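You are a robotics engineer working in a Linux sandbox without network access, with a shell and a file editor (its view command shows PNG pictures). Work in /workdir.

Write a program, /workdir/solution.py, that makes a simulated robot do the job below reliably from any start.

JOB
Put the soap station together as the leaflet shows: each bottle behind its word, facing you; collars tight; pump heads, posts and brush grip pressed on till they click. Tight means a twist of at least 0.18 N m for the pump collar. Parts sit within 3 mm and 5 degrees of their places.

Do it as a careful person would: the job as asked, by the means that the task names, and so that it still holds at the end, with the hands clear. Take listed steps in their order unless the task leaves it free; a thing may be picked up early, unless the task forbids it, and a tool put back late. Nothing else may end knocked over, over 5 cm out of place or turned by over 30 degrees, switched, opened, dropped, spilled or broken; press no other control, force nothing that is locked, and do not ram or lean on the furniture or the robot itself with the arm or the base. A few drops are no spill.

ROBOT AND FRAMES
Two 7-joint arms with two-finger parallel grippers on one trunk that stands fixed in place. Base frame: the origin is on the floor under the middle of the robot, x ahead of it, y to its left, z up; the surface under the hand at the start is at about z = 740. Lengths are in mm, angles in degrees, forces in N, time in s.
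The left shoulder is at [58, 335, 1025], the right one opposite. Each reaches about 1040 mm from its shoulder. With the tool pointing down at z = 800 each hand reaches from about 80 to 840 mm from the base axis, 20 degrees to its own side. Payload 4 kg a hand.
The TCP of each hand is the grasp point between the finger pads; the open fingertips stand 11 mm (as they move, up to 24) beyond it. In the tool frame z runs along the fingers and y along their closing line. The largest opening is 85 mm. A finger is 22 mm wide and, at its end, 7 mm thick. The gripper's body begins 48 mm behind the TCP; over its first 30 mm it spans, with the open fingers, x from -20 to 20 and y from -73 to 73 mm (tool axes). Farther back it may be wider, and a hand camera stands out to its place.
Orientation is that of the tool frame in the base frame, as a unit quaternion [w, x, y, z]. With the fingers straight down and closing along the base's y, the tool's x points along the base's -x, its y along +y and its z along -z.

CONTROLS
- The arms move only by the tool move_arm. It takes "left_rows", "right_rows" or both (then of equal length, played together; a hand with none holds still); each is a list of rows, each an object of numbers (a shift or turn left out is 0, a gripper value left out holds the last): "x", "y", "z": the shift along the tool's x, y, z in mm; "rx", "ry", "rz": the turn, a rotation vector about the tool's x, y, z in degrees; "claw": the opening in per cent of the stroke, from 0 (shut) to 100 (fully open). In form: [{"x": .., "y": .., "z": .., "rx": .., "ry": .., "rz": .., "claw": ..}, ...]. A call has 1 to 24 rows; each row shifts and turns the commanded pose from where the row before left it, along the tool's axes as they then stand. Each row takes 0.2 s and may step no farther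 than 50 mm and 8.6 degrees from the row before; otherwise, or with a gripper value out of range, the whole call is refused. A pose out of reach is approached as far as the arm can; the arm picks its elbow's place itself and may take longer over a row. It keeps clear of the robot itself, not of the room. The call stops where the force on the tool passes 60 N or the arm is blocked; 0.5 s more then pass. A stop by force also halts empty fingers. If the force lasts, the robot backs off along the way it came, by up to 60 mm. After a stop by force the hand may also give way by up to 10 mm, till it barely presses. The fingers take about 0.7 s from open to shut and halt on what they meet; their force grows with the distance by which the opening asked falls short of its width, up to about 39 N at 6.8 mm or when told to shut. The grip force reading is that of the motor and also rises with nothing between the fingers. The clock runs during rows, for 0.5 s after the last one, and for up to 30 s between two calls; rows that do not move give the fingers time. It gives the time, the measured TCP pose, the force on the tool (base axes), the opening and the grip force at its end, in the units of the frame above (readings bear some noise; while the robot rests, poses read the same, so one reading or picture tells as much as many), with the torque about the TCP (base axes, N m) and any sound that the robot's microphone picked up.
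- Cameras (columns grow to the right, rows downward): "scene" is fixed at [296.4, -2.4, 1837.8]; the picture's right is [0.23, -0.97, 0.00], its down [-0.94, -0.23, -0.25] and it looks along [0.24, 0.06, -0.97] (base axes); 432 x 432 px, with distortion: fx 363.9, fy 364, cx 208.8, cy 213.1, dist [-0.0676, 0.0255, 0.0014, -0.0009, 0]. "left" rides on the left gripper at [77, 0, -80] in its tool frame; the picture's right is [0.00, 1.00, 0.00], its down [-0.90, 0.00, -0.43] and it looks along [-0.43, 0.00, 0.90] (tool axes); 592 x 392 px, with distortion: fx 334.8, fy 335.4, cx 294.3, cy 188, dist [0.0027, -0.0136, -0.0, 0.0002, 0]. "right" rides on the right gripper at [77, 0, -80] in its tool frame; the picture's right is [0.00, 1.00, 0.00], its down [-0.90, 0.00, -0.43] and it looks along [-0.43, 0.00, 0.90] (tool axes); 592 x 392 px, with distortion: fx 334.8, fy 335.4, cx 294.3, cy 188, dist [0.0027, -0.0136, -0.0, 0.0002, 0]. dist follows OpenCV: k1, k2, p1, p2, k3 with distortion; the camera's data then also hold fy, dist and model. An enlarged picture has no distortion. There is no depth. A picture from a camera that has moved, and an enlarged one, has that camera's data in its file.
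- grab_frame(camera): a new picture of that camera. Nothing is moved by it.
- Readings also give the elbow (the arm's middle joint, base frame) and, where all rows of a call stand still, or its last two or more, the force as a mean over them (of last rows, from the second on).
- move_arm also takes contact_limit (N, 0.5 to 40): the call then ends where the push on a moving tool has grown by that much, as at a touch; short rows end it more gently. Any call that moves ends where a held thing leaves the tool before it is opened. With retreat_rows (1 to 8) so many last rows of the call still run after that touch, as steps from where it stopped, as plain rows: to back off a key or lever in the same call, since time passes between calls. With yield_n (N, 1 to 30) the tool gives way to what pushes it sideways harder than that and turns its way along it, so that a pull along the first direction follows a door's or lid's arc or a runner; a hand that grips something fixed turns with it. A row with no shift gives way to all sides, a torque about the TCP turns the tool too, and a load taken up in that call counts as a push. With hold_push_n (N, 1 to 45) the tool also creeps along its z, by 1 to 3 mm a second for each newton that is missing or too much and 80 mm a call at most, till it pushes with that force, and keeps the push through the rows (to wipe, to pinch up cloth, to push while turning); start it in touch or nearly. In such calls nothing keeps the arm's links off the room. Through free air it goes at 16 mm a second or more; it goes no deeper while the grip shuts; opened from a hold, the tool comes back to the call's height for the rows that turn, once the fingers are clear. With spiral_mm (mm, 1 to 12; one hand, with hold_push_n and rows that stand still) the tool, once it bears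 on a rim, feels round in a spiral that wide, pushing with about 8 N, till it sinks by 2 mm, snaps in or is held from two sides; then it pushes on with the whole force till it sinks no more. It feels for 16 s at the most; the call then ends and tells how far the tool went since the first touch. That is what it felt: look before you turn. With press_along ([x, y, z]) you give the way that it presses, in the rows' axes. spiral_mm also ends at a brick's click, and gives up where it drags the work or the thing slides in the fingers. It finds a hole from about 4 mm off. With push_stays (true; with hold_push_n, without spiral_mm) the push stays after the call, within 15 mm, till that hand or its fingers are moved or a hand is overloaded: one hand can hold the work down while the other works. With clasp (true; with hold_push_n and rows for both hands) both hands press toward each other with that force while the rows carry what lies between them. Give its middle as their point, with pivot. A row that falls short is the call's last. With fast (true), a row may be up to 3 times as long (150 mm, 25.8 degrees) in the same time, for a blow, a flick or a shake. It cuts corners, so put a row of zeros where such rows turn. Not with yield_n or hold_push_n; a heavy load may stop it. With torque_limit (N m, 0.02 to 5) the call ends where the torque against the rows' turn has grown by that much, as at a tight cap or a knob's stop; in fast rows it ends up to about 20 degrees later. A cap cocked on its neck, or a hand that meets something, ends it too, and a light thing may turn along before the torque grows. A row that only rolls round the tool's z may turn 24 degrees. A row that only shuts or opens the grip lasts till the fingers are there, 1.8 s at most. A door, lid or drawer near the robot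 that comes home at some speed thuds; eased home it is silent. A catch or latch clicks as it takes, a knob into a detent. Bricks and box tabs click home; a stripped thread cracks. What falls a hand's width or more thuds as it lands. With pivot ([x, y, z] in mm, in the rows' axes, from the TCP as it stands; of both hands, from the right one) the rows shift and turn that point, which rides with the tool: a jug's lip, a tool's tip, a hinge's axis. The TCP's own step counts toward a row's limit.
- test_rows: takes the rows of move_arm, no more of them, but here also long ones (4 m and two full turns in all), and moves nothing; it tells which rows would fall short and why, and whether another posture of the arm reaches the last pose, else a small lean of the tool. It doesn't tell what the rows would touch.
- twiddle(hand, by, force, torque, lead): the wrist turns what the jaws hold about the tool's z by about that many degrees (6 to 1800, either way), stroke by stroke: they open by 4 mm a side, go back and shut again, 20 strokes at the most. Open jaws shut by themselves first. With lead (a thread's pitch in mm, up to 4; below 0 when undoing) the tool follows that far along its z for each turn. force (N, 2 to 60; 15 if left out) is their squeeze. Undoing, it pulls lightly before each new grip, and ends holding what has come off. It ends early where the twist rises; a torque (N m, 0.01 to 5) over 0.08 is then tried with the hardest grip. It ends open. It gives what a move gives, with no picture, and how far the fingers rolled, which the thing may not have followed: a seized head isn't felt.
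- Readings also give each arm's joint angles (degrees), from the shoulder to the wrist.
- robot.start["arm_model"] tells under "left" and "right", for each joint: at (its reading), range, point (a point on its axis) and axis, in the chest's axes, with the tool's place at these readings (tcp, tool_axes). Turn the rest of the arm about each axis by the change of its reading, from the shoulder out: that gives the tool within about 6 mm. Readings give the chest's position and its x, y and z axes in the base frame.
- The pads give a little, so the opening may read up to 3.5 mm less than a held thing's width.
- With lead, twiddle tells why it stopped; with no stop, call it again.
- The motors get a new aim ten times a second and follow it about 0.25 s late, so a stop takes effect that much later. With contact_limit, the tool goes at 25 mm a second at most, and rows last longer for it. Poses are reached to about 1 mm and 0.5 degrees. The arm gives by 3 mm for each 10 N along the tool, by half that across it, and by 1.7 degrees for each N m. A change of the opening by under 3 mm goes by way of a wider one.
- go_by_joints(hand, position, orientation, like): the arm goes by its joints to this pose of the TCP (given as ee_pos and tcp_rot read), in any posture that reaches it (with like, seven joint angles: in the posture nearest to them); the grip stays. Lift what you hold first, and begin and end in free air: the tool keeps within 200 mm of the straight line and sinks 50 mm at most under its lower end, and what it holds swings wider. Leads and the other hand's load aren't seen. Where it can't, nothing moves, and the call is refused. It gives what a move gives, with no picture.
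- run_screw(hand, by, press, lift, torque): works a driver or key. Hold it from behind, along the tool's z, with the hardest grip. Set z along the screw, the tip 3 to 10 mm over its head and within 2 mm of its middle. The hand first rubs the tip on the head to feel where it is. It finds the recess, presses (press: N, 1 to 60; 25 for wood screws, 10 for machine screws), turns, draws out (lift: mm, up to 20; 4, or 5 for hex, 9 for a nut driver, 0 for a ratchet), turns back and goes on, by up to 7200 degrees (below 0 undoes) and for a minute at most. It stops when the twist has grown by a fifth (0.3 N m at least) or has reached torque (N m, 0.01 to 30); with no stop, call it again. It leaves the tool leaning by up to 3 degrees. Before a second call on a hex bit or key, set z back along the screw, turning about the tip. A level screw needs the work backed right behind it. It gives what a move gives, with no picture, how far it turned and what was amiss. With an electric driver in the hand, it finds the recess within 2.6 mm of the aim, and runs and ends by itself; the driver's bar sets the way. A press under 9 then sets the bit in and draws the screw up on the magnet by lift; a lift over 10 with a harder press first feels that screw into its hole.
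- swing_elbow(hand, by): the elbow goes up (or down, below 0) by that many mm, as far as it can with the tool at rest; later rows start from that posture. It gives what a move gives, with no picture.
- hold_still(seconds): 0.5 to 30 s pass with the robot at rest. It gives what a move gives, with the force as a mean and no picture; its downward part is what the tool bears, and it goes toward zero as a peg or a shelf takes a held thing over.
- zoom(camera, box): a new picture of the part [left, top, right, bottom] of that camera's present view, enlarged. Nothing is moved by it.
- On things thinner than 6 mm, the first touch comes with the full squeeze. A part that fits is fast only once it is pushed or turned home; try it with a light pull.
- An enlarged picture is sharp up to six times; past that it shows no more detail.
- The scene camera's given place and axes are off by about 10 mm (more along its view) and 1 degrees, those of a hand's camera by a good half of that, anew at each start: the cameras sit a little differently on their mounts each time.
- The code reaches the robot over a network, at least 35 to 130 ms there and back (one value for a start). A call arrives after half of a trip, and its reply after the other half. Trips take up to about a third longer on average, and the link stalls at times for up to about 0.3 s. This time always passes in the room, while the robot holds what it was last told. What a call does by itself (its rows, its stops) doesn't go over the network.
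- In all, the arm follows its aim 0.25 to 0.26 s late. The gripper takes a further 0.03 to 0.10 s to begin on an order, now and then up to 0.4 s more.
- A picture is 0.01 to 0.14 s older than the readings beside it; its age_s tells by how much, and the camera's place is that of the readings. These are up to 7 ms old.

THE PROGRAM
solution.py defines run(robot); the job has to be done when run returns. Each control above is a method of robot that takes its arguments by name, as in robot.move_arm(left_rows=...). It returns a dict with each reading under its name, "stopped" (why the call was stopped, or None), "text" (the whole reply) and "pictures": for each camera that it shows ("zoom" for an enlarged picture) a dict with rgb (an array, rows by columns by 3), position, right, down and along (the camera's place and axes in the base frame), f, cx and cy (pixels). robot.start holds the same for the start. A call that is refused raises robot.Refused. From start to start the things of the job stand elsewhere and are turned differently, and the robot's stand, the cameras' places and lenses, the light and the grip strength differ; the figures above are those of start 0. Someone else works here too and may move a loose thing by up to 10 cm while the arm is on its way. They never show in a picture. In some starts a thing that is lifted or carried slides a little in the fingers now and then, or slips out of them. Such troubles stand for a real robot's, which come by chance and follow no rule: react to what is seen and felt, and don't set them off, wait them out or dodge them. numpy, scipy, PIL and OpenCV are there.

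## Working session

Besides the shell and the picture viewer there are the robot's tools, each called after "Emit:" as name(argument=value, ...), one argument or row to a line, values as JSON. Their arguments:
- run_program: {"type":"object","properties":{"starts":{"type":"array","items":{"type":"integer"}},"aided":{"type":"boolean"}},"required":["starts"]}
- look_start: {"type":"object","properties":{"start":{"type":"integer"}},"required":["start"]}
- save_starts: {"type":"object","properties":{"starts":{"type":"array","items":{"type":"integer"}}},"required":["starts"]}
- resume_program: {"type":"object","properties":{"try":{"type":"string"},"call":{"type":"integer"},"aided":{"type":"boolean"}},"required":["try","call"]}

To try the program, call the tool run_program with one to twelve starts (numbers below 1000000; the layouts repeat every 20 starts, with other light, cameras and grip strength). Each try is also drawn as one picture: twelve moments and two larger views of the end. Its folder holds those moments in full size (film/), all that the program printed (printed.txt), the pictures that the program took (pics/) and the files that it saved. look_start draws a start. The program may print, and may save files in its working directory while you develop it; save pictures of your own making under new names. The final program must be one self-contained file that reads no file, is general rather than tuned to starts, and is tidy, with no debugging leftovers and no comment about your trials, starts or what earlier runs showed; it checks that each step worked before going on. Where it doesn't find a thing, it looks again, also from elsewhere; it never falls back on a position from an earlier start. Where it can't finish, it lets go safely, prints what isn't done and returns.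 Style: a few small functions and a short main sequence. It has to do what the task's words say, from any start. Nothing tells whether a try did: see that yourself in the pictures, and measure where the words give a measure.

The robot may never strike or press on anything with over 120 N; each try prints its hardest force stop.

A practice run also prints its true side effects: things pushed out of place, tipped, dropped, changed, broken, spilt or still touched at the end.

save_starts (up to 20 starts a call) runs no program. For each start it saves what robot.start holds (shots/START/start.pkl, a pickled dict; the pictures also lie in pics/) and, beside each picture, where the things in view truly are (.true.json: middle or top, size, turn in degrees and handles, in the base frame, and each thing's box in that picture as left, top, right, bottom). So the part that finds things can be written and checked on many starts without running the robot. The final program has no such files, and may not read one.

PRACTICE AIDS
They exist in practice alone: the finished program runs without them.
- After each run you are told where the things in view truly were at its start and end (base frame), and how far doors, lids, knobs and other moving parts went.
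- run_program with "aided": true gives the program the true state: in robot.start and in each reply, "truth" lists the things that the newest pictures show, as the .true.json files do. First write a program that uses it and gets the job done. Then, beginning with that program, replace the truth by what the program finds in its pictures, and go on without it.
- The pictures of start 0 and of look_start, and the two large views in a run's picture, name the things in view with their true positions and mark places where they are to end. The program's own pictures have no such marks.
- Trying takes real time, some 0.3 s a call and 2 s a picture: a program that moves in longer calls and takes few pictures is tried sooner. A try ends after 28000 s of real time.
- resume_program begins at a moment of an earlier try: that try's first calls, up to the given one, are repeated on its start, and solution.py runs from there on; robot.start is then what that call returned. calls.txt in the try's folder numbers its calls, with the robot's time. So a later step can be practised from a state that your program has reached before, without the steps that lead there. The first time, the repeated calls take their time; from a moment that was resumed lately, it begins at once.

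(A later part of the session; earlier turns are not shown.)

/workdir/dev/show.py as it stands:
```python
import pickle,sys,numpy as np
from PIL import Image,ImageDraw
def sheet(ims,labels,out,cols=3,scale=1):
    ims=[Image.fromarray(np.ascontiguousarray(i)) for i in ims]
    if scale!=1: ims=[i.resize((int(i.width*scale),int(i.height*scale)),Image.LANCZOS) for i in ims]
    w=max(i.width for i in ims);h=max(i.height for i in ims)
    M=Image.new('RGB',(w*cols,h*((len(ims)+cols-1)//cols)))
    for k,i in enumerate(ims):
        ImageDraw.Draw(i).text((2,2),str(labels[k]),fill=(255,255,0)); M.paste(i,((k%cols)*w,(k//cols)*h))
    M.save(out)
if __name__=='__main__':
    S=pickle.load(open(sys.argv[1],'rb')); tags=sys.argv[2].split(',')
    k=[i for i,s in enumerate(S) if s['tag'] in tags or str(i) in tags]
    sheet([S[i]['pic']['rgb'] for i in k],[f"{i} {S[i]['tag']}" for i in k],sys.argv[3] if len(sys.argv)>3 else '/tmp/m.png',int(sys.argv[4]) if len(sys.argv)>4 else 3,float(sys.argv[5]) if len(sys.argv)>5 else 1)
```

```bash
cd /workdir && cat src/c_see.py src/d_find.py
```

```text
# ---------------------------------------------------------------- seeing

# Ranges of log(R/G), log(G/B) and log(G), each counted from the table's own colour.
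COLOURS = {"table": ((-0.07, 0.07), (-0.07, 0.07), (-0.35, 0.3)),
           "teal": ((-9, -0.55), (-0.45, -0.15), (-2, 1)),
           "grey": ((-0.38, -0.22), (-0.36, -0.22), (-1.2, 0.05)),
           "white": ((-0.3, -0.15), (-0.32, -0.15), (0.2, 2)),
           "steel": ((-0.3, -0.14), (-0.33, -0.16), (-0.15, 2)),
           "black": ((-0.33, -0.15), (-0.35, -0.15), (-9, -0.4)),
           "brown": ((-0.08, 0.3), (-0.18, 0.03), (-1.6, -0.35))}


def camera_pose(picture):
    T = pose(picture["position"])
    T[:3, :3] = Rotation.from_matrix(np.c_[picture["right"], picture["down"], picture["along"]]).as_matrix()
    return T


class View:
    """A hand camera's picture without distortion. The fingers are masked out."""

    def __init__(self, picture, arm):
        self.arm, self.told = arm, camera_pose(picture)
        self.K = np.array([[picture["f"], 0, picture["cx"]], [0, picture.get("fy", picture["f"]), picture["cy"]], [0, 0, 1]])
        size = picture["rgb"].shape[1::-1]
        maps = cv2.initUndistortRectifyMap(self.K, np.array(picture.get("dist", [0.0] * 5)), None, self.K, size, cv2.CV_32FC1)
        rgb = cv2.remap(picture["rgb"].astype(np.float32), *maps, cv2.INTER_CUBIC, borderMode=cv2.BORDER_REPLICATE)
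        self.image = np.log(cv2.GaussianBlur(rgb, (0, 0), 0.7).clip(0) + 20)
        self.free = self.beside(Thing(Shape(*fingers(arm.opening)), arm.T), 4)
        self.free[[0, 1, -2, -1]] = self.free[:, [0, 1, -2, -1]] = 0
        red, green, blue = np.log(cv2.GaussianBlur(rgb, (0, 0), 1).clip(0) + 4).transpose(2, 0, 1)
        tone = np.dstack([red - green, green - blue, green])
        wooden = (abs(tone[..., :2] - (0.24, 0.3)) < 0.14).all(2) & (green > 4.2)
        self.tone = tone - (np.median(tone[wooden], axis=0) if wooden.any() else 0).astype(np.float32)

    @property
    def T(self):
        return self.told @ self.arm.camera_error

    def project(self, points):
        q = apply(inv(self.T), points) @ self.K.T
        return q[..., :2] / q[..., 2:].clip(1)

    @staticmethod
    def read(image, pixels):
        return cv2.remap(image, np.float32(pixels), None, cv2.INTER_LINEAR)

    def colour(self, name):
        low, high = np.float32(COLOURS[name]).T
        return (1 - np.maximum(low - self.tone, self.tone - high) / np.float32([0.08, 0.08, 0.2])).min(2).clip(0, 1)

    def beside(self, thing, margin):
        """A mask of the pixels that lie farther than margin from the thing."""
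        mask = np.ones(self.image.shape[:2], np.float32)
        for solid in thing.kind.solids[thing.kind.solids[:, 8] > 0]:
            corners = self.project(apply(thing.T, Shape.hoops(solid))).clip(-9000, 9000)
            cv2.fillConvexPoly(mask, cv2.convexHull(corners.round().astype(np.int32)), 0)
        return cv2.erode(mask, np.ones((2 * margin + 1,) * 2))

    def level_edges(self):
        """How clear an edge is at each pixel, as a vector at twice its angle on a level plane."""
        image = cv2.GaussianBlur(self.image, (0, 0), 350 / (self.T[2, 3] - TABLE))
        across, down = (cv2.Sobel(image, -1, *order, scale=1 / 8) for order in ((1, 0), (0, 1)))
        rows, columns = np.indices(image.shape[:2], np.float32)[..., None]
        plane = np.complex64(self.K @ self.T[:2, :3].T @ (1, 1j))
        doubled = ((across * (plane[0] - columns * plane[2]) + down * (plane[1] - rows * plane[2])) ** 2).sum(2)
        strength = (across ** 2 + down ** 2).sum(2)
        return doubled / (abs(doubled) + 1e-6) * strength / (strength + 0.001)

    def shows(self, points, things):
        """Which points lie in the picture with neither a finger nor one of the things before them."""
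        seen = self.read(self.free, self.project(points)[None])[0] > 0.99
        seen[seen] = unhidden(points[seen], self.T[:3, 3], things)
        return seen

    def snap(self, T, points, directions, reach):
        """Seek an edge across the model's at each point; give the points with one, its pixel and its normal."""
        pixels = self.project(apply(T, points))
        along = self.project(apply(T, points + 0.2 * directions)) - pixels
        normal = along[:, ::-1] * (1, -1) / norm(along, axis=1, keepdims=True).clip(1e-9)
        offsets = np.arange(-reach - 1, reach + 1.1, 0.5)
        track = pixels[:, None] + offsets[:, None] * normal[:, None]
        strip = sum(self.read(self.image, track + side * normal[:, None, ::-1] * (1, -1)) for side in (-1.5, 0, 1.5)) / 3
        slope = norm(strip[:, 2:] - strip[:, :-2], axis=2) * (self.read(self.free, track)[:, 1:-1] > 0.99)
        before, peak, after = slope[:, :-2], slope[:, 1:-1], slope[:, 2:]
        merit = (peak > np.maximum(before, after)) * (peak > 0.025) * np.sqrt(peak) * np.exp(-(offsets[2:-2] / reach) ** 2)
        best = np.arange(len(points)), merit.argmax(1)
        bend = (before + after - 2 * peak)[best].clip(None, -1e-6)
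        shift = offsets[2:-2][best[1]] + 0.25 * (before - after)[best] / bend
        found = merit[best] > 0
        return points[found], (pixels + shift[:, None] * normal)[found], normal[found]


def unhidden(points, eye, things):
    """March from each point to the eye and tell which ways pass through nothing."""
    rays = (eye - points) / norm(eye - points, axis=1, keepdims=True)
    gone, free = np.full(len(points), 1.0), np.ones(len(points), bool)
    for _ in range(24):
        going = np.flatnonzero(free & (gone < 220))
        gap = clearance(points[going] + gone[going, None] * rays[going], things)
        free[going] = gap > -0.25
        gone[going] += np.maximum(gap, 1 + gone[going] / 8)
    return free


def visible_edges(thing, view, others):
    """The thing's edges that the view can show, in the thing's own frame."""
    points, directions = thing.kind.edges(apply(inv(thing.T), view.T[:3, 3]))
    seen = view.shows(apply(thing.T, points), [thing, *others])
    return points[seen], directions[seen]


FLAT = (20, 20, 0, 0, 0, 10)


def robust_solve(misses, x, scale):
    """Gauss-Newton steps that keep both the misses and x small; far misses count little."""
    for _ in range(4):
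        now = misses(x)
        slopes = np.array([misses(x + step) - now for step in 1e-4 * np.eye(len(x))]) / 1e-4
        weighted = slopes / (1 + (now / scale) ** 2)
        x = x - np.linalg.solve(weighted @ slopes.T + 4 * np.eye(len(x)), weighted @ now + 4 * x)
    return x


def fit(thing, views, others=(), reach=8, freedom=FLAT, frame=None, calibrate=False):
    """Move the thing till its edges lie on those in the views; return the share that do.

    freedom: how far it may have shifted and turned along the axes of frame (its own if left out).
    With calibrate, the error of the camera's mount is found along with it.
    """
    frame, start, error = thing.T if frame is None else frame, thing.T, views[0].arm.camera_error
    spread = np.r_[freedom, (10, 10, 10, 1, 1, 1) if calibrate else ()]

    def misses(x):
        thing.T = frame @ nudge(x[:6] * spread[:6]) @ inv(frame) @ start
        if calibrate:
            views[0].arm.camera_error = error @ nudge(x[6:] * spread[6:])
        return np.concatenate([((view.project(apply(thing.T, points)) - pixels) * normal).sum(1)
                               for view, points, pixels, normal in matches])

    x = np.zeros(len(spread))
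    for turn, width in enumerate((reach, reach * 0.6, 3, 2)):
        if turn % 2 == 0:
            edges = [(view, *visible_edges(thing, view, others)) for view in views]
        matches = [(view, *view.snap(thing.T, points, directions, width)) for view, points, directions in edges if len(points)]
        if sum(len(match[1]) for match in matches) < 12:
            return 0.0
        x = robust_solve(misses, x, width / 4)
        share = (abs(misses(x)) < 1).sum() / sum(len(points) for _, points, _ in edges)
    return share


class Mosaic:
    """Views laid over each other on level planes, where only what lies at that height agrees."""

    CELL = 2.0

    def __init__(self, views, low, high):
        self.views, self.low = views, complex(*low)
        self.size = tuple(int(n) for n in (np.array(high) - low) / self.CELL)
        self.masks = [view.free for view in views]
        self.edges = [view.level_edges() for view in views]

    def explain(self, thing):
        """Leave the thing's pixels out from now on."""
        self.masks = [mask * view.beside(thing, 2) for mask, view in zip(self.masks, self.views)]

    def layers(self, heights, colour):
        """At each height: the share of views that show the colour, and their mean edge."""
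        stacks = [np.dstack([np.ones_like(mask), view.colour(colour), edges.real, edges.imag]) * mask[..., None]
                  for view, mask, edges in zip(self.views, self.masks, self.edges)]
        for z in heights:
            plane = np.array([[self.CELL, 0, self.low.real], [0, self.CELL, self.low.imag], [0, 0, z], [0, 0, 1]])
            total = sum(cv2.warpPerspective(stack, view.K @ inv(view.T)[:3] @ plane, self.size, flags=cv2.INTER_LINEAR | cv2.WARP_INVERSE_MAP)
                        for view, stack in zip(self.views, stacks))
            total /= total[..., :1] + 0.3
            yield total[..., 1].copy(), total[..., 2] + 1j * total[..., 3]

    def offsets(self, shifts):
        """Shifts, given as x + iy, as steps through a flattened layer."""
        return (np.round(shifts.imag / self.CELL) * self.size[0] + np.round(shifts.real / self.CELL)).astype(np.int32)

    def spots(self, cells):
        return self.low + self.CELL * (cells % self.size[0] + 1j * (cells // self.size[0]))

    def search(self, kind, rest, area=True):
        """Scores and poses, best first, for a thing that stands as rest does but for its place and yaw."""
        rims, inward, heights = top_rims(Thing(kind, rest))
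        levels, counts = np.unique(heights, return_counts=True)
        layers = list(self.layers(levels, kind.colour))
        width, least = (45, 0.6) if kind.radius > 100 else (9, 0.12)
        likely = (cv2.blur(layers[counts.argmax()][0], (width, width)) > least) & area
        cells = np.flatnonzero(likely).astype(np.int32)
        yaws = np.arange(0, kind.period or 1, max(2, 200 / kind.radius))
        scores = np.zeros((len(yaws), len(cells)))
        for score, turn in zip(scores, np.exp(1j * np.radians(yaws))):
            coloured = edged = 0
            for z, (share, edges) in zip(levels, layers):
                rim, normal = rims[heights == z] * turn, inward[heights == z] * turn
                coloured += share.take(self.offsets(rim + 2.5 * normal)[:, None] + cells, mode="clip").sum(0)
                edged += (np.complex64(normal.conj() ** 2) @ edges.take(self.offsets(rim)[:, None] + cells, mode="clip")).real
            score[:] = coloured * edged / len(rims) ** 2
        best, spots, found = scores.max(0), self.spots(cells), []
        while len(found) < 8 and best.max(initial=0) > 0.05:
            k = best.argmax()
            found.append((best[k], pose((spots[k].real, spots[k].imag, 0), yaws[scores[:, k].argmax()]) @ rest))
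            best[abs(spots - spots[k]) < 20] = 0
        return found

    def table(self):
        """Masks of the bare table, and of the table with all that stands in its midst."""
        bare = np.uint8(next(self.layers([TABLE], "table"))[0] > 0.35)
        bare = cv2.morphologyEx(bare, cv2.MORPH_OPEN, np.ones((5, 5)))
        padded = cv2.morphologyEx(np.pad(bare, 50), cv2.MORPH_CLOSE, np.ones((91, 91)))
        return bare > 0, padded[50:-50, 50:-50] > 0


def top_rims(thing):
    """Up to some 80 points of the outlines seen from above and their inward normals, both as x + iy, and their heights."""
    eye = thing.T[:3, 3] + (0, 0, 3000)
    points, directions = thing.kind.edges(apply(inv(thing.T), eye))
    points, directions = apply(thing.T, points), directions @ thing.T[:3, :3].T
    keep = unhidden(points, eye, [thing]) & (abs(directions[:, 2]) < 0.5) & (thing.distance(points + (0, 0, 5)) > 0.7)
    keep = np.random.default_rng(0).permutation(np.flatnonzero(keep))[:80]
    points, normals = points[keep], np.cross((0, 0, 1), directions[keep])
    normals *= np.sign(thing.distance(points - normals - (0, 0, 1)) - thing.distance(points + normals - (0, 0, 1)))[:, None]
    return points[:, :2] @ (1, 1j), normals[:, :2] @ (1, 1j), 2 * np.round(points[:, 2] / 2)


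def lettering(thing, views, others):
    """How much the patch that bears the thing's word looks written on, or None if no view shows it."""
    points, marks = apply(thing.T, thing.kind.word.reshape(-1, 3)), []
    for view in views:
        pixels = view.project(points).reshape(*thing.kind.word.shape[:2], 2)
        area = cv2.contourArea(np.float32(pixels[[0, 0, -1, -1], [0, -1, -1, 0]]))
        if area > 70 and view.shows(points, [thing, *others]).mean() > 0.9:
            marks.append(abs(np.diff(view.read(view.image, pixels).mean(2), 2, axis=0)).mean())
    return np.median(marks) if marks else None
```

```bash
cd /workdir && cat src/e_arm.py src/f_bench.py src/g_job.py src/z_dev.py
```

```text
# ---------------------------------------------------------------- moving

class Slipped(Exception):
    """The thing is not, or no longer, between the fingers."""


def poses_between(start, goal, turn, pace, swing=7.0):
    """Poses from start to goal, turning by turn about the vertical and easing in and out."""
    shift = goal[:3, 3] - start[:3, 3]
    lean = step_of(inv(start) @ pose(yaw=-turn) @ goal)[3:]
    count = int(max(norm(shift) / pace, (abs(turn) + norm(lean)) / swing) + 2)
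    speed = np.minimum(np.minimum(np.arange(count) + 1, count - np.arange(count)), 2)
    poses = []
    for share in np.cumsum(speed) / speed.sum():
        poses.append(pose(yaw=share * turn) @ start @ nudge(np.r_[0, 0, 0, share * lean]))
        poses[-1][:3, 3] = start[:3, 3] + share * shift
    return poses


def rows_through(poses):
    return [dict(zip(("x", "y", "z", "rx", "ry", "rz"), step_of(inv(a) @ b).tolist())) for a, b in zip(poses, poses[1:])]


class Arm:
    """One arm with its hand and camera. T is the measured pose of the TCP, aim the commanded one."""

    def __init__(self, robot, side):
        self.robot, self.side, self.sign = robot, side, 1 if side == "left" else -1
        self.shoulder = np.add(robot.start["chest position"], robot.start["arm_model"][side]["point"][1])
        self.camera_error, self.bias, self.mounts, self.mount = np.eye(4), np.zeros(3), [], None
        self.note(robot.start)

    def note(self, reply):
        w, x, y, z = reply[self.side + "_tcp_rot"]
        self.T = self.aim = pose(reply[self.side + "_ee_pos"] + self.bias)
        self.T[:3, :3] = Rotation.from_quat([x, y, z, w]).as_matrix()
        self.opening, self.joints = reply[self.side + "_grip_width"], reply[self.side + "_joint angles"]
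        log_reply(self, reply)
        return reply

    def bearing(self, at):
        return np.degrees(np.arctan2(at[1] - self.shoulder[1], at[0] - self.shoulder[0]))

    def wind(self, T):
        """The tool's yaw counted from the way the arm points; the last joint stands at about 150 less this."""
        return (self.sign * (yaw_of(T) - self.bearing(T[:3, 3])) + 35) % 360 - 35

    def downward(self, at, wind):
        return pose(at, self.bearing(at) + self.sign * wind, 180)

    def strain(self, T):
        """How near the pose is to the ends of the arm's reach and of its last joint."""
        reach, wind = norm(apply(T, (0, 0, -310)) - self.shoulder), self.wind(T)
        if not (280 < reach < 725 and 0 <= wind <= 290):
            return np.inf
        return ((reach - 500) / 225) ** 6 + ((wind - 145) / 145) ** 6

    def path(self, start, goal, pace=45, swing=8.0):
        """Poses from start to goal, turning the way round that the last joint allows."""
        wind = self.wind(start)
        if start is self.aim:
            wind += 360 * round((150 - self.joints[6] - wind) / 360)
        turn = self.sign * (self.wind(goal) - wind) + self.bearing(goal[:3, 3]) - self.bearing(start[:3, 3])
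        if abs(wrap(turn)) < 10 and norm(goal[:2, 3] - start[:2, 3]) < 30:
            turn = wrap(turn)
        return poses_between(start, goal, turn, pace, swing)

    def can_follow(self, waypoints):
        poses = [self.aim]
        for start, goal in zip([self.aim, *waypoints], waypoints):
            poses += self.path(start, goal, 1e4, 100)[:-1] * int(norm(goal[:2, 3] - start[:2, 3]) > 1) + [goal]
        reply = self.robot.test_rows(**{self.side + "_rows": rows_through(poses)[:24]})
        log("test", self.side, len(poses), reply["text"][:300])
        return self.side + " hand would fall short" not in reply

    def play(self, rows, **options):
        for first in range(0, len(rows), 24):
            reply = self.note(self.robot.move_arm(**{self.side + "_rows": rows[first:first + 24]}, **options))
            if reply["stopped"] or "out of reach" in reply["text"]:
                return reply, False
        return reply, True

    def move(self, goal, pace=45, opening=None, **options):
        """Go straight to the goal. The reply tells if something stopped the hand."""
        rows = rows_through([self.aim, *self.path(self.aim, goal, pace)])
        if opening is not None:
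            rows[0]["claw"] = min(100.0, opening / 0.85)
        reply, arrived = self.play(rows, **options)
        log("   move", goal[:3, 3], "err", step_of(inv(goal) @ self.T))
        if arrived and norm(self.T[:3, 3] - goal[:3, 3]) < 10:
            self.aim = goal @ nudge(step_of(inv(goal) @ self.T) * (0.5 if pace <= 15 else 0))
        return reply

    def grip(self, opening):
        aim = self.aim
        reply, _ = self.play([{"claw": min(100.0, opening / 0.85)}])
        self.aim = aim
        return reply

    def press(self, force, **options):
        """Push straight down."""
        return self.play([{}] * 4, hold_push_n=force, press_along=(-self.T[2, :3]).tolist(), **options)[0]

    def unwind(self, goal):
        """Go to the goal by the joints, into the posture with the elbow up and out."""
        like = [-self.sign * self.bearing(goal[:3, 3]) - 30, 25, -45, 90, 20, 75, 150 - self.wind(goal)]
        x, y, z, w = Rotation.from_matrix(goal[:3, :3]).as_quat().tolist()
        self.note(self.robot.go_by_joints(hand=self.side, position=goal[:3, 3].tolist(), orientation=[w, x, y, z],
                                          like=[float(angle) for angle in like]))

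    def look(self):
        """A new view. The camera's place, which is told more exactly than the TCP's, corrects the latter."""
        picture = self.robot.grab_frame(camera=self.side)["pictures"][self.side]
        if self.mount is None:
            self.mounts.append(inv(self.T) @ camera_pose(picture))
        else:
            shift = (camera_pose(picture) @ inv(self.mount))[:3, 3] - self.T[:3, 3]
            self.bias, self.T, self.aim = self.bias + shift, pose(shift) @ self.T, pose(shift) @ self.aim
        log_picture(self, picture)
        return View(picture, self)


# ---------------------------------------------------------------- what is where

class Bench:
    """The two arms and all that is known to stand on the table."""

    def __init__(self, robot):
        self.arms = [Arm(robot, "left"), Arm(robot, "right")]
        self.base, self.loose, self.mounted, self.fixed = None, [], [], [Thing(TABLE_TOP, pose())]
        self.views, self.mosaic, self.area = [], None, None

    def things(self, *but):
        return [thing for thing in [self.base, *self.loose, *self.mounted, *self.fixed] if thing and thing not in but]


def sweep(bench, arm):
    """Views of the arm's half of the table, each spot from two opposite sides."""
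    spots = [(x, arm.sign * y, z) for x, y, z in ((350, 470, 1090), (640, 430, 1060), (630, 110, 1040), (350, 130, 1090))]
    views = []
    for spot, wind in [(spot, 30) for spot in spots] + [(spot, 210) for spot in spots[::-1]]:
        arm.move(arm.downward(spot, wind), opening=85)
        views.append(arm.look())
    return views


def calibrate(arm, views):
    """Find how the arm's camera sits on its mount, from the base as it shows from opposite sides."""
    arm.mount = nudge(step_of(np.mean(arm.mounts, axis=0)))
    found = Mosaic(views, *BOUNDS).search(BASE, pose((0, 0, TABLE)))
    if not found:
        raise Unfinished("I don't see the base")
    base = Thing(BASE, found[0][1])
    shares = [fit(base, views, reach=reach, calibrate=True) for reach in (24, 10, 4)]
    log("calibrate", arm.side, found[0][0], shares, step_of(arm.camera_error), step_of(base.T), step_of(arm.mount))


BOUNDS = (180, -680), (920, 680)
LOOSE = [TEAL, WHITE, GRATE, RAIL, BRUSH, GRIP, COLLAR, COLLAR, HEAD, HEAD, DIVIDER, INSERT, INSERT, POST, POST]


def take_stock(bench):
    """Find the base, the parts, their holders and the leaflet in the views."""
    bench.mosaic = Mosaic(bench.views, *BOUNDS)
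    bench.area = bench.mosaic.table()[1]
    for kind in [BASE, *LOOSE]:
        found = bench.mosaic.search(kind, pose((0, 0, TABLE + kind.rests)), bench.area)
        if not found or found[0][0] < 0.18:
            raise Unfinished("I don't see all the parts")
        bench.loose.append(Thing(kind, found[0][1]))
        bench.mosaic.explain(bench.loose[-1])
        log("found", kind_name(kind), [round(f[0], 2) for f in found[:3]], step_of(found[0][1]))
    bench.base = bench.loose.pop(0)
    for shape, kind in ((HOLDER, INSERT), (BOARD, POST)):
        divider = next(thing for thing in bench.loose if thing.kind is DIVIDER).T[:2, 3] @ (1, 1j)
        near, far = sorted((thing.T[:2, 3] @ (1, 1j) for thing in bench.loose if thing.kind is kind), key=lambda at: abs(at - divider))
        bench.fixed.append(Thing(shape, pose(((near + far).real / 2, (near + far).imag / 2, TABLE), np.angle(near - far, deg=True))))
    for thing in [bench.base, *bench.loose]:
        share = fit(thing, bench.views, bench.things(thing), reach=5)
        log_fit("survey", thing, share)
    bench.fixed.append(leaflet(bench))


def leaflet(bench):
    """The leaflet leans back from where the table ends behind the base."""
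    mosaic, (x, y) = bench.mosaic, bench.base.T[:2, 3]
    spots = mosaic.spots(np.flatnonzero(~bench.area))
    spots = spots[(spots.real > x + 60) & (abs(spots.imag - y) < 170)]
    log("leaflet", spots.real.min(initial=BOUNDS[1][0]))
    return Thing(LEAFLET, pose((spots.real.min(initial=BOUNDS[1][0]) - 10, y, TABLE), pitch=-65))


def survey(bench):
    for arm in bench.arms:
        arm.unwind(arm.downward((350, arm.sign * 470, 1090), 30))
    for arm in bench.arms:
        views = sweep(bench, arm)
        calibrate(arm, views)
        bench.views += views
    take_stock(bench)


def run(robot):
    bench = Bench(robot)
    survey(bench)
    for b in bench.loose:
        if b.kind.word is not None:
            log(kind_name(b.kind), yaw_of(b.T), [lettering(Thing(b.kind, b.T @ pose(yaw=a)), bench.views, bench.things(b)) for a in (0, 90, 180, 270)])
    arm = bench.arms[0]
    arm.can_follow([arm.downward((500, 0, 900), 100), arm.downward((500, 0, 800), 100)])
    arm.can_follow([arm.downward((900, 0, 900), 100)])


import pickle, time
np.set_printoptions(precision=1, suppress=True, linewidth=200)
_LOG = open('log.txt', 'w'); _SN = []; _S = dict(t=0, truth=None, tag='')
def log(*a): print(f"{_S['t']:4.0f}", *[f'{x:.2f}' if isinstance(x, float) else x for x in a], file=_LOG, flush=True)
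def kind_name(k): return next(n for n, v in globals().items() if v is k)
def log_reply(arm, r):
    _S['t'] = r['t']; s = arm.side
    extra = [l for l in r['text'].split('\n') if not l.startswith(('t:', 'right_', 'left_', 'chest', 'left joints', 'right joints'))]
    log('   ', s[0], arm.T[:3, 3], 'F', np.array(r[s + '_force']), 'w', arm.opening, 'j', np.round(arm.joints).astype(int), extra or '')
def log_picture(arm, pic):
    _SN.append(dict(tag=_S['tag'], side=arm.side, pic=pic, T=arm.T.copy(), w=arm.opening, truth=_S['truth'], cal=arm.camera_error.copy(), t=_S['t']))
    with open('snaps.pk', 'ab') as f: pickle.dump(_SN[-1], f)
    log('picture', len(_SN) - 1)
_N = {'soap station base': BASE, 'sponge grate': GRATE, 'sponge divider': DIVIDER, 'brush head': BRUSH, 'brush grip': GRIP, 'white soap bottle': WHITE, 'teal soap bottle': TEAL, 'pump insert': INSERT, 'pump collar': COLLAR, 'pump head': HEAD, 'rail post': POST, 'cloth rail': RAIL}
def log_fit(tag, thing, share):
    k = thing.kind; c = apply(thing.T, (0, -14.6 * (k is HEAD), k.height / 2))
    tr = [t for s in (_SN if tag == 'survey' else _SN[-1:]) for t in s['truth'] or [] if _N.get(t['name']) is k]
    t = min(tr, key=lambda t: norm(c - t['centre'])) if tr else None
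    log('FIT', tag, kind_name(k), f'{share:.2f}', c, f'yaw {yaw_of(thing.T):.1f} tilt {np.degrees(np.arccos(min(1, thing.T[2, 2]))):.1f}', *(['| off', c - t['centre'], 'true yaw', t['yaw'], 'tilt', t['tilt']] if t else []))
    with open('snaps.pk', 'ab') as f: pickle.dump(dict(fit=tag, kind=kind_name(k), T=thing.T.copy(), share=share, n=len(_SN) - 1), f)
class _Spy:
    def __init__(s, r): s.r = r; s.start = r.start
    def __getattr__(s, n):
        def f(**kw):
            r = getattr(s.r, n)(**kw)
            if n == 'grab_frame': _S['truth'] = r.get('truth')
            return r
        return f
_run = run
def run(robot):
    t0 = time.process_time(); _run(_Spy(robot)); log('cpu', time.process_time() - t0)
```

```bash
cd /workdir; cat dev/dv.py dev/layouts.py; ls runs dev
```

```text
import sys,pickle,time
sys.path.insert(0,'/workdir/dev')
import glob
src=''.join(open(f).read() for f in sorted(glob.glob('/workdir/src/[a-y]_*.py')))
open('/tmp/sol_dev.py','w').write(src); sys.path.insert(0,'/tmp')
from sol_dev import *
from show import sheet
np.set_printoptions(precision=2,suppress=True,linewidth=180)
class FA:
    def __init__(s): s.camera_error=np.eye(4); s.opening=85; s.T=np.eye(4)
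def load(path,cal=None):
    S=pickle.load(open(path,'rb')); arms={k:FA() for k in('left','right')}
    if cal:
        for k in arms: arms[k].camera_error=nudge(np.array(cal[k]))
    V=[]
    for s in S:
        a=arms[s['side']]; a.T=s['T']; a.opening=s['w']; v=View(s['pic'],a); v.rgb=s['pic']['rgb']; v.tag=s['tag']; v.side=s['side']; v.truth=s.get('truth'); v.tool=s['T']; V.append(v)
    return V,arms
NAMES={'soap station base':BASE,'sponge grate':GRATE,'sponge divider':DIVIDER,'brush head':BRUSH,'brush grip':GRIP,'white soap bottle':WHITE,'teal soap bottle':TEAL,'pump insert':INSERT,'pump collar':COLLAR,'pump head':HEAD,'rail post':POST,'cloth rail':RAIL}
KN={v:k for k,v in NAMES.items()}
def true_things(truth):
    out=[]
    for t in truth:
        if t['name'] in NAMES:
            k=NAMES[t['name']]; T=pose((*t['centre'][:2],t['centre'][2]-t['size'][2]/2),t['yaw'])
            if k is HEAD: T=T@pose((0,14.6,0))
            th=Thing(k,T); th.name=t['name']
            if not any(o.kind is k and norm(o.T[:3,3]-T[:3,3])<6 for o in out): out.append(th)
    return out
def undist(v): return (np.exp(v.image)-20).clip(0,255).astype(np.uint8)
def overlay(v,things,scale=1,others=(),crop=None,mask=False):
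    im=undist(v)
    if mask: im=(im*(.6+.4*v.free[...,None])+(1-v.free[...,None])*np.array([0,0,60])).clip(0,255).astype(np.uint8)
    im=cv2.resize(im,None,fx=scale,fy=scale,interpolation=cv2.INTER_CUBIC)
    for t in things:
        P,_=visible_edges(t,v,[o for o in list(things)+list(others) if o is not t])
        for p in (v.project(apply(t.T,P))+.5)*scale-.5: cv2.circle(im,(int(p[0]*16),int(p[1]*16)),12,(255,0,0),-1,cv2.LINE_AA,4)
    if crop:
        t=things[0]; c=(v.project(apply(t.T,[0,0,t.kind.height*.7]))*scale).astype(int); im=cv2.copyMakeBorder(im,crop,crop,crop,crop,0); im=im[c[1]+crop//2:c[1]+crop//2*3,c[0]+crop//2:c[0]+crop//2*3]
    return im
import json,glob,numpy as np
def layout(k):
    out=[]
    for f in sorted(glob.glob(f'/workdir/shots/{k}/pics/*.true.json')):
        d=json.load(open(f)); d=d if isinstance(d,list) else d.get('things',d)
        for t in d:
            if not any(o['name']==t['name'] and np.hypot(*(np.array(o['centre'])-t['centre'])[:2])<5 for o in out): out.append(t)
    return out
if __name__=='__main__':
    for k in range(20):
        print(k,' '.join(f"{t['name'].split()[-1][:4] if 'bottle' not in t['name'] and 'head' not in t['name'] else t['name'][:5]}({t['centre'][0]:.0f},{t['centre'][1]:.0f},{t['yaw']:.0f})" for t in sorted(layout(k),key=lambda t:t['name'])))
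dev:
C.pkl
ba.py
basefit.py
cal0.pkl
cal20.pkl
cal22.pkl
cal23.pkl
cal29.pkl
cal34.pkl
cal39.pkl
dv.py
e1.py
e2.py
e3.py
e4.py
e5.py
e6.py
edge.py
geo.py
layouts.py
lib0.py
lib1.py
rect.py
show.py
t1.py
t2.py
t3.py
t4.py

runs:
002_start0
003_start4
004_start0
005_start0
006_start0
007_start4
008_start0
009_start20
009_start22
009_start23
009_start29
009_start34
009_start39
010_start19
010_start2
010_start8
010_start9
```

```bash
cd /workdir && cat dev/e5.py dev/lib1.py; python dev/layouts.py; cat dev/show.py; ls runs/010_start2 runs/010_start2/*/ | head -60
```

```text
def run(robot):
    L=Arm(robot,'left'); R=Arm(robot,'right')
    B=pose((622.5,29,740),-90)
    def b(u,v,z): return (B@[u,v,z,1])[:3]
    def carry(A,tag,p,yaw,tipz,w,q,yaw2,depth,tilt=0,push=10,high=960,spiral=4):
        ax=lambda y: tool((0,0,0),y,tilt)[:3,2]
        g=np.array(p,float)+[0,0,tipz]-ax(yaw)*(tip(w)-(8 if tilt else 0)); g2=np.array(q,float)+[0,0,tipz]-ax(yaw2)*(tip(w)-(8 if tilt else 0))
        if tilt: g[2]+=8; g2[2]+=8
        A.at([*g[:2],high],yaw,tilt,claw=w+16); A.snap(tag); A.at(g+[0,0,30],yaw,tilt); A.settle(tool(g+[0,0,30],yaw,tilt)); A.at(g,yaw,tilt,step=8,contact_limit=8); A.info(tag+' at')
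        A.claw(0); A.info('shut'); A.snap(tag); A.at([*g[:2],high],yaw,tilt,step=25); A.info('lifted'); A.snap(tag)
        A.at([*g2[:2],high],yaw2,tilt,step=30); A.at(g2+[0,0,depth+6],yaw2,tilt,step=25); A.snap(tag); A.settle(tool(g2+[0,0,depth+6],yaw2,tilt)); A.info('above'); log('  expect',g2)
        A.at(g2-[0,0,4],yaw2,tilt,step=8,contact_limit=4); A.info('touch')
        pa=[float(x) for x in A.T[:3,:3].T@[0,0,-1]]
        if A.T[2,3]>g2[2]+2 and spiral:
            A.rows([{}]*2,hold_push_n=push,spiral_mm=spiral,press_along=pa); A.info('spiral')
        elif push>10:
            A.rows([{}]*10,hold_push_n=push,press_along=pa); A.info('push')
        A.snap(tag)
    def leave(A,w,high=960):
        A.claw(w); A.info('open'); G=A.T.copy(); G[2,3]=high; A.go(G); g=A.snap('left')
        log('   truth',[(t['name'],t['centre'],t['yaw'],t['tilt']) for t in g['truth'] if abs(t['centre'][0]-623)<66 and abs(t['centre'][1]-30)<150])
    L.at([400,400,1000],0)
    carry(R,'grate',(510,-423,740),-23,9,26,b(-16.15,-13,13.5),0,22); leave(R,40)
    carry(R,'div',(601,-188,752),-4,38,6,b(-60,-13,13.5),0,22); leave(R,20)
    R.at([400,-400,1000],0)
    carry(L,'brush',(407.5,50.5,740),60,17,50,b(-105.2,-13,13.5),90,8); leave(L,60)
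    carry(L,'grip',(736,63,740),0,10,36,b(-105.2,-13,13.5+33),0,12,tilt=-15,push=25,high=900); leave(L,50)
    carry(L,'white',(574,334,740),105+40,96,24,b(52.1,-13,13.5),40,22,high=990); leave(L,40)
    carry(L,'teal',(463,219.5,740),280-0,96,24,b(118.2,-13,13.5),0,22,high=990,tilt=-15); leave(L,40)
    carry(L,'insert',(679.6,324.5,836),0,4,14,b(52.1,-13,123.5),0,86,high=990,tilt=-15); leave(L,30,1000)
    carry(L,'collar',(573,223,740),30,2.5,33,b(52.1,-13,123.5-13),30,48,spiral=0); 
    r=robot.twiddle(hand='left',by=1080,lead=3,torque=0.25); L.read(r); L.info('twiddle'); leave(L,50)
    carry(L,'head',(426,360.6,740),85,2.5,25,b(52.1,-13,123.5+34-14),180,15,push=25); leave(L,40)
    L.at([400,400,1000],0)
    carry(R,'post',(597,-247.6,752),0,65,15,b(1.9,52,34.5),0,14,tilt=-20,push=25,high=1000); leave(R,30,1000)
    carry(R,'post',(593,-301,752),0,65,15,b(-138.1,52,34.5),0,14,tilt=-30,push=25,high=1000); leave(R,30,1000)
import numpy as np, time, pickle
from scipy.spatial.transform import Rotation as Rot
np.set_printoptions(precision=1,suppress=True,linewidth=160)
LOG=open('log.txt','w')
def log(*a): print(*a,file=LOG,flush=True)
def pose(p=(0,0,0),yaw=0,R=None):
    T=np.eye(4); T[:3,:3]=Rot.from_euler('z',yaw,degrees=True).as_matrix() if R is None else R; T[:3,3]=p; return T
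inv=np.linalg.inv
def tool(p,yaw,tilt=0): return pose(p,yaw)@pose(R=np.diag([-1.,1,-1])@Rot.from_euler('y',tilt,degrees=True).as_matrix())
def up(T,h): return pose((0,0,h))@T
MOUNT=pose((77,0,-79.8),R=Rot.from_euler('y',-25.42,degrees=True).as_matrix()@np.array([[0,-1,0],[1,0,0],[0,0,1]]))
def tip(w): return 24-57*(1-np.cos(np.arcsin(w/114-.087)))
SN=[]
class Arm:
    def __init__(s,robot,side,yaw=0):
        s.r=robot;s.side=side;s.bias=np.zeros(3);s.read(robot.start);s.fix(robot.start['pictures'][side]);s.yaw=0
    def fix(s,c):
        T=pose(c['position'],R=np.array([c['right'],c['down'],c['along']]).T)@inv(MOUNT); d=T[:3,3]-s.T[:3,3]; s.bias+=d; s.T[:3,3]+=d
    def read(s,r):
        q=r[s.side+'_tcp_rot']; s.last=r
        s.T=pose(np.array(r[s.side+'_ee_pos'])+s.bias,R=Rot.from_quat([*q[1:],q[0]]).as_matrix()); s.F=np.array(r[s.side+'_force']); s.w=r[s.side+'_grip_width']
    def info(s,tag):
        r=s.last; extra=[l for l in r['text'].split('\n') if not l.startswith(('t:','right_','left_','chest','left joints','right joints'))]
        log(f"{r['t']:.0f} {tag}",s.T[:3,3],'F',s.F,'T',r[s.side+'_ft_torque'],'w',s.w,r[s.side+'_grip_force'],extra or '')
    def rows(s,rows,**kw):
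        for i in range(0,len(rows),24):
            r=s.r.move_arm(**{s.side+'_rows':rows[i:i+24]},**kw); s.read(r)
            if r['stopped']: break
        return r
    def go(s,G,turn=None,claw=None,step=40,**kw):
        T=s.T; D=G[:3,:3]@T[:3,:3].T
        if turn is None: turn=np.degrees(np.arctan2(D[1,0],D[0,0]))
        rest=Rot.from_matrix(T[:3,:3].T@pose(yaw=-turn)[:3,:3]@G[:3,:3]).as_rotvec(); d=G[:3,3]-T[:3,3]
        n=int(max(1,np.ceil(1.2*max(np.linalg.norm(d)/step,(abs(turn)+np.degrees(np.linalg.norm(rest)))/7))))
        v=np.minimum(np.minimum(np.arange(n)+1,n-np.arange(n)),2.); t=np.cumsum(v)/v.sum(); rows=[];P=T
        for a in t:
            Q=pose(T[:3,3]+a*d,R=pose(yaw=a*turn)[:3,:3]@T[:3,:3]@Rot.from_rotvec(a*rest).as_matrix()); E=inv(P)@Q; P=Q
            rows.append(dict(zip(('x','y','z','rx','ry','rz'),map(float,[*E[:3,3],*np.degrees(Rot.from_matrix(E[:3,:3]).as_rotvec())]))))
        if claw is not None: rows[0]['claw']=float(claw/.85)
        r=s.rows(rows,**kw)
        if not kw and np.linalg.norm(s.T[:3,3]-G[:3,3])>4: s.info('SHORT')
        return r
    def at(s,p,yaw,tilt=0,**kw):
        now=np.degrees(np.arctan2(-s.T[0,1],s.T[1,1])); now=s.yaw+(now-s.yaw+180)%360-180
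        r=s.go(tool(p,yaw,tilt),yaw-now,**kw); s.yaw=yaw; return r
    def settle(s,G):
        for k in range(3):
            e=G[:3,3]-s.T[:3,3]
            if np.linalg.norm(e[:2])<.3: break
            s.go(G); log('   settle',e,G[:3,3]-s.T[:3,3])
    def claw(s,w): return s.rows([{'claw':float(w/.85)}])
    def snap(s,tag):
        g=s.r.grab_frame(camera=s.side); c=g['pictures'][s.side]; s.fix(c); SN.append(dict(tag=tag,side=s.side,pic=c,T=s.T.copy(),w=s.w,truth=g.get('truth'))); pickle.dump(SN,open('snaps.pkl','wb')); return g
0 grip(736,63,121) brush(408,51,24) rail(413,-363,82) coll(639,431,-13) coll(573,223,167) pump (429,-166,79) pump (426,346,-5) inse(680,325,97) inse(687,265,97) post(597,-248,86) post(593,-301,86) base(623,30,-90) divi(601,-188,-94) grat(510,-423,-113) teal (463,220,-170) white(574,335,15)
1 grip(583,-388,50) brush(322,6,82) rail(384,-98,161) coll(691,216,149) coll(325,322,-130) pump (439,97,133) pump (443,177,10) inse(563,367,90) inse(563,307,90) post(500,-255,81) post(491,-308,81) base(554,12,-93) divi(510,-196,-99) grat(463,-458,-154) teal (452,297,45) white(353,459,-76)
2 grip(330,-386,-69) brush(371,-262,97) rail(371,-20,-60) coll(278,-26,-6) coll(288,-170,148) pump (417,170,-6) pump (334,101,-68) inse(616,309,125) inse(651,260,125) post(485,-302,74) post(471,-353,74) base(523,-20,-90) divi(502,-244,-106) grat(474,-460,106) teal (336,176,-35) white(512,372,-108)
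3 grip(388,177,-166) brush(404,57,-113) rail(355,-183,-107) coll(551,414,73) coll(381,-16,129) pump (376,465,-2) pump (339,366,160) inse(646,444,88) inse(643,384,88) post(517,-168,88) post(515,-221,88) base(549,114,79) divi(519,-108,-92) grat(391,-361,156) teal (523,336,-93) white(441,507,-60)
4 grip(378,-350,74) brush(364,-226,153) rail(308,-383,-85) coll(314,10,49) coll(310,352,42) pump (362,-72,-95) pump (389,37,61) inse(521,208,88) inse(518,148,88) post(607,-361,97) post(613,-414,97) base(532,-63,91) divi(599,-302,-83) grat(544,-569,120) teal (418,156,-10) white(446,358,-51)
5 grip(468,-131,172) brush(500,-455,99) rail(422,-273,167) coll(646,348,-152) coll(482,90,-73) pump (357,64,174) pump (344,199,90) inse(596,237,109) inse(615,181,109) post(604,-310,91) post(605,-363,91) base(598,-48,-93) divi(603,-250,-89) grat(379,-464,-42) teal (437,224,82) white(386,325,-65)
6 grip(740,98,-80) brush(509,-217,-124) rail(446,14,46) coll(466,172,-99) coll(408,148,131) pump (487,351,-97) pump (737,-25,-178) inse(664,331,105) inse(680,273,105) post(691,-268,102) post(701,-320,102) base(618,54,-88) divi(678,-209,-78) grat(485,-381,135) teal (550,279,-48) white(443,435,-173)
7 grip(352,-400,67) brush(418,-277,-80) rail(394,-136,123) coll(433,84,-167) coll(491,-241,13) pump (394,289,117) pump (341,123,-12) inse(607,276,85) inse(602,216,85) post(623,-352,83) post(616,-405,83) base(613,0,-92) divi(630,-293,-97) grat(484,-427,165) teal (459,181,37) white(474,321,24)
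8 grip(342,-135,-15) brush(394,-69,179) rail(281,-175,85) coll(332,293,37) coll(308,-35,-177) pump (474,350,133) pump (398,316,139) inse(565,461,98) inse(573,402,98) post(567,-120,77) post(555,-172,77) base(555,153,-92) divi(580,-62,-103) grat(339,-339,-77) teal (386,393,-96) white(405,545,-125)
9 grip(393,-263,154) brush(505,-152,120) rail(297,-286,-74) coll(418,261,-74) coll(286,-54,4) pump (297,156,-133) pump (388,-155,-163) inse(610,189,89) inse(609,129,89) post(510,-378,80) post(501,-430,80) base(475,-22,178) divi(521,-319,-100) grat(367,-437,121) teal (498,115,41) white(323,366,-178)
10 grip(378,-151,-3) brush(644,-417,89) rail(392,-280,39) coll(740,323,134) coll(413,-61,145) pump (399,71,112) pump (289,85,-58) inse(555,330,90) inse(555,270,90) post(549,-258,85) post(544,-311,85) base(531,14,-86) divi(554,-198,-95) grat(381,-445,71) teal (377,224,-138) white(440,348,42)
11 grip(311,-290,117) brush(384,-370,-2) rail(328,10,-59) coll(358,521,90) coll(341,129,37) pump (365,264,156) pump (265,-172,7) inse(559,348,90) inse(559,288,90) post(604,-245,92) post(606,-298,92) base(503,67,-87) divi(602,-185,-88) grat(424,-263,-55) teal (468,273,-89) white(379,400,-104)
12 grip(702,-367,167) brush(353,-427,154) rail(417,-60,-80) coll(485,296,105) coll(349,-124,-159) pump (338,-329,-40) pump (285,-17,48) inse(587,258,74) inse(571,201,74) post(511,-358,94) post(515,-411,94) base(548,-39,-94) divi(507,-299,-86) grat(470,-582,-49) teal (467,221,74) white(363,202,-74)
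13 grip(431,-166,162) brush(321,-254,106) rail(328,-456,-108) coll(535,348,-15) coll(290,276,174) pump (426,-80,-2) pump (307,-158,-74) inse(596,254,76) inse(582,196,76) post(596,-372,92) post(597,-425,92) base(562,-42,93) divi(594,-313,-88) grat(427,-470,-179) teal (381,153,-54) white(438,310,111)
14 grip(344,-207,-83) brush(348,-108,9) rail(278,-152,85) coll(419,134,157) coll(292,85,-84) pump (399,335,21) pump (352,192,168) inse(491,435,116) inse(518,381,116) post(516,-162,87) post(513,-215,87) base(535,113,-89) divi(519,-102,-93) grat(512,-349,104) teal (254,409,146) white(270,498,-104)
15 grip(442,-258,89) brush(478,-327,158) rail(311,-197,-103) coll(338,92,83) coll(598,96,71) pump (622,20,39) pump (633,-83,-176) inse(560,287,95) inse(565,227,95) post(601,-310,85) post(596,-363,85) base(458,-1,-88) divi(606,-251,-95) grat(385,-441,58) teal (449,249,-170) white(562,429,155)
16 grip(488,6,-120) brush(529,-286,-180) rail(419,-187,-99) coll(463,439,-107) coll(440,243,101) pump (491,-91,36) pump (395,-27,11) inse(673,317,90) inse(674,257,90) post(660,-302,87) post(657,-355,87) base(636,0,91) divi(663,-242,-93) grat(446,-432,133) teal (521,204,104) white(581,454,-107)
17 grip(414,-226,-46) brush(540,-286,172) rail(435,-20,44) coll(410,290,163) coll(520,211,143) pump (507,137,35) pump (422,132,-64) inse(661,424,100) inse(671,365,100) post(645,-210,87) post(642,-263,87) base(658,68,-86) divi(648,-150,-93) grat(618,-417,-119) teal (548,300,-149) white(470,413,3)
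18 grip(495,-375,-170) brush(421,-197,-168) rail(312,-200,123) coll(339,-82,52) coll(355,79,109) pump (334,218,14) pump (425,-264,104) inse(519,357,97) inse(526,297,97) post(578,-240,55) post(548,-283,55) base(472,58,-92) divi(612,-191,-125) grat(390,-402,36) teal (431,261,-90) white(316,440,86)
19 grip(512,-347,-157) brush(573,-223,169) rail(410,-183,90) coll(603,269,161) coll(595,132,152) pump (596,339,-61) pump (512,27,-41) inse(742,308,89) inse(741,248,89) post(737,-248,110) post(755,-298,110) base(723,35,90) divi(716,-192,-70) grat(501,-107,-170) teal (513,166,69) white(718,431,-86)
import pickle,sys,numpy as np
from PIL import Image,ImageDraw
def sheet(ims,labels,out,cols=3,scale=1):
    ims=[Image.fromarray(np.ascontiguousarray(i)) for i in ims]
    if scale!=1: ims=[i.resize((int(i.width*scale),int(i.height*scale)),Image.LANCZOS) for i in ims]
    w=max(i.width for i in ims);h=max(i.height for i in ims)
    M=Image.new('RGB',(w*cols,h*((len(ims)+cols-1)//cols)))
    for k,i in enumerate(ims):
        ImageDraw.Draw(i).text((2,2),str(labels[k]),fill=(255,255,0)); M.paste(i,((k%cols)*w,(k//cols)*h))
    M.save(out)
if __name__=='__main__':
    S=pickle.load(open(sys.argv[1],'rb')); tags=sys.argv[2].split(',')
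    k=[i for i,s in enumerate(S) if s['tag'] in tags or str(i) in tags]
    sheet([S[i]['pic']['rgb'] for i in k],[f"{i} {S[i]['tag']}" for i in k],sys.argv[3] if len(sys.argv)>3 else '/tmp/m.png',int(sys.argv[4]) if len(sys.argv)>4 else 3,float(sys.argv[5]) if len(sys.argv)>5 else 1)
runs/010_start2:
calls.txt
film
film.png
log.txt
pics
printed.txt
snaps.pk
solution.py

runs/010_start2/film/:
00_0s.png
01_6s.png
02_22s.png
03_28s.png
04_37s.png
05_43s.png
06_49s.png
07_54s.png
08_63s.png
09_68s.png
10_101s.png
11_101s.png

runs/010_start2/pics/:
000_left.json
000_left.png
000_right.json
000_right.png
000_scene.json
000_scene.png
006_left.json
006_left.png
008_left.json
008_left.png
011_left.json
011_left.png
013_left.json
013_left.png
016_left.json
016_left.png
018_left.json
018_left.png
021_left.json
021_left.png
023_left.json
023_left.png
026_right.json
026_right.png
028_right.json
028_right.png
031_right.json
031_right.png
033_right.json
033_right.png
036_right.json
036_right.png
038_right.json
038_right.png
041_right.json
```

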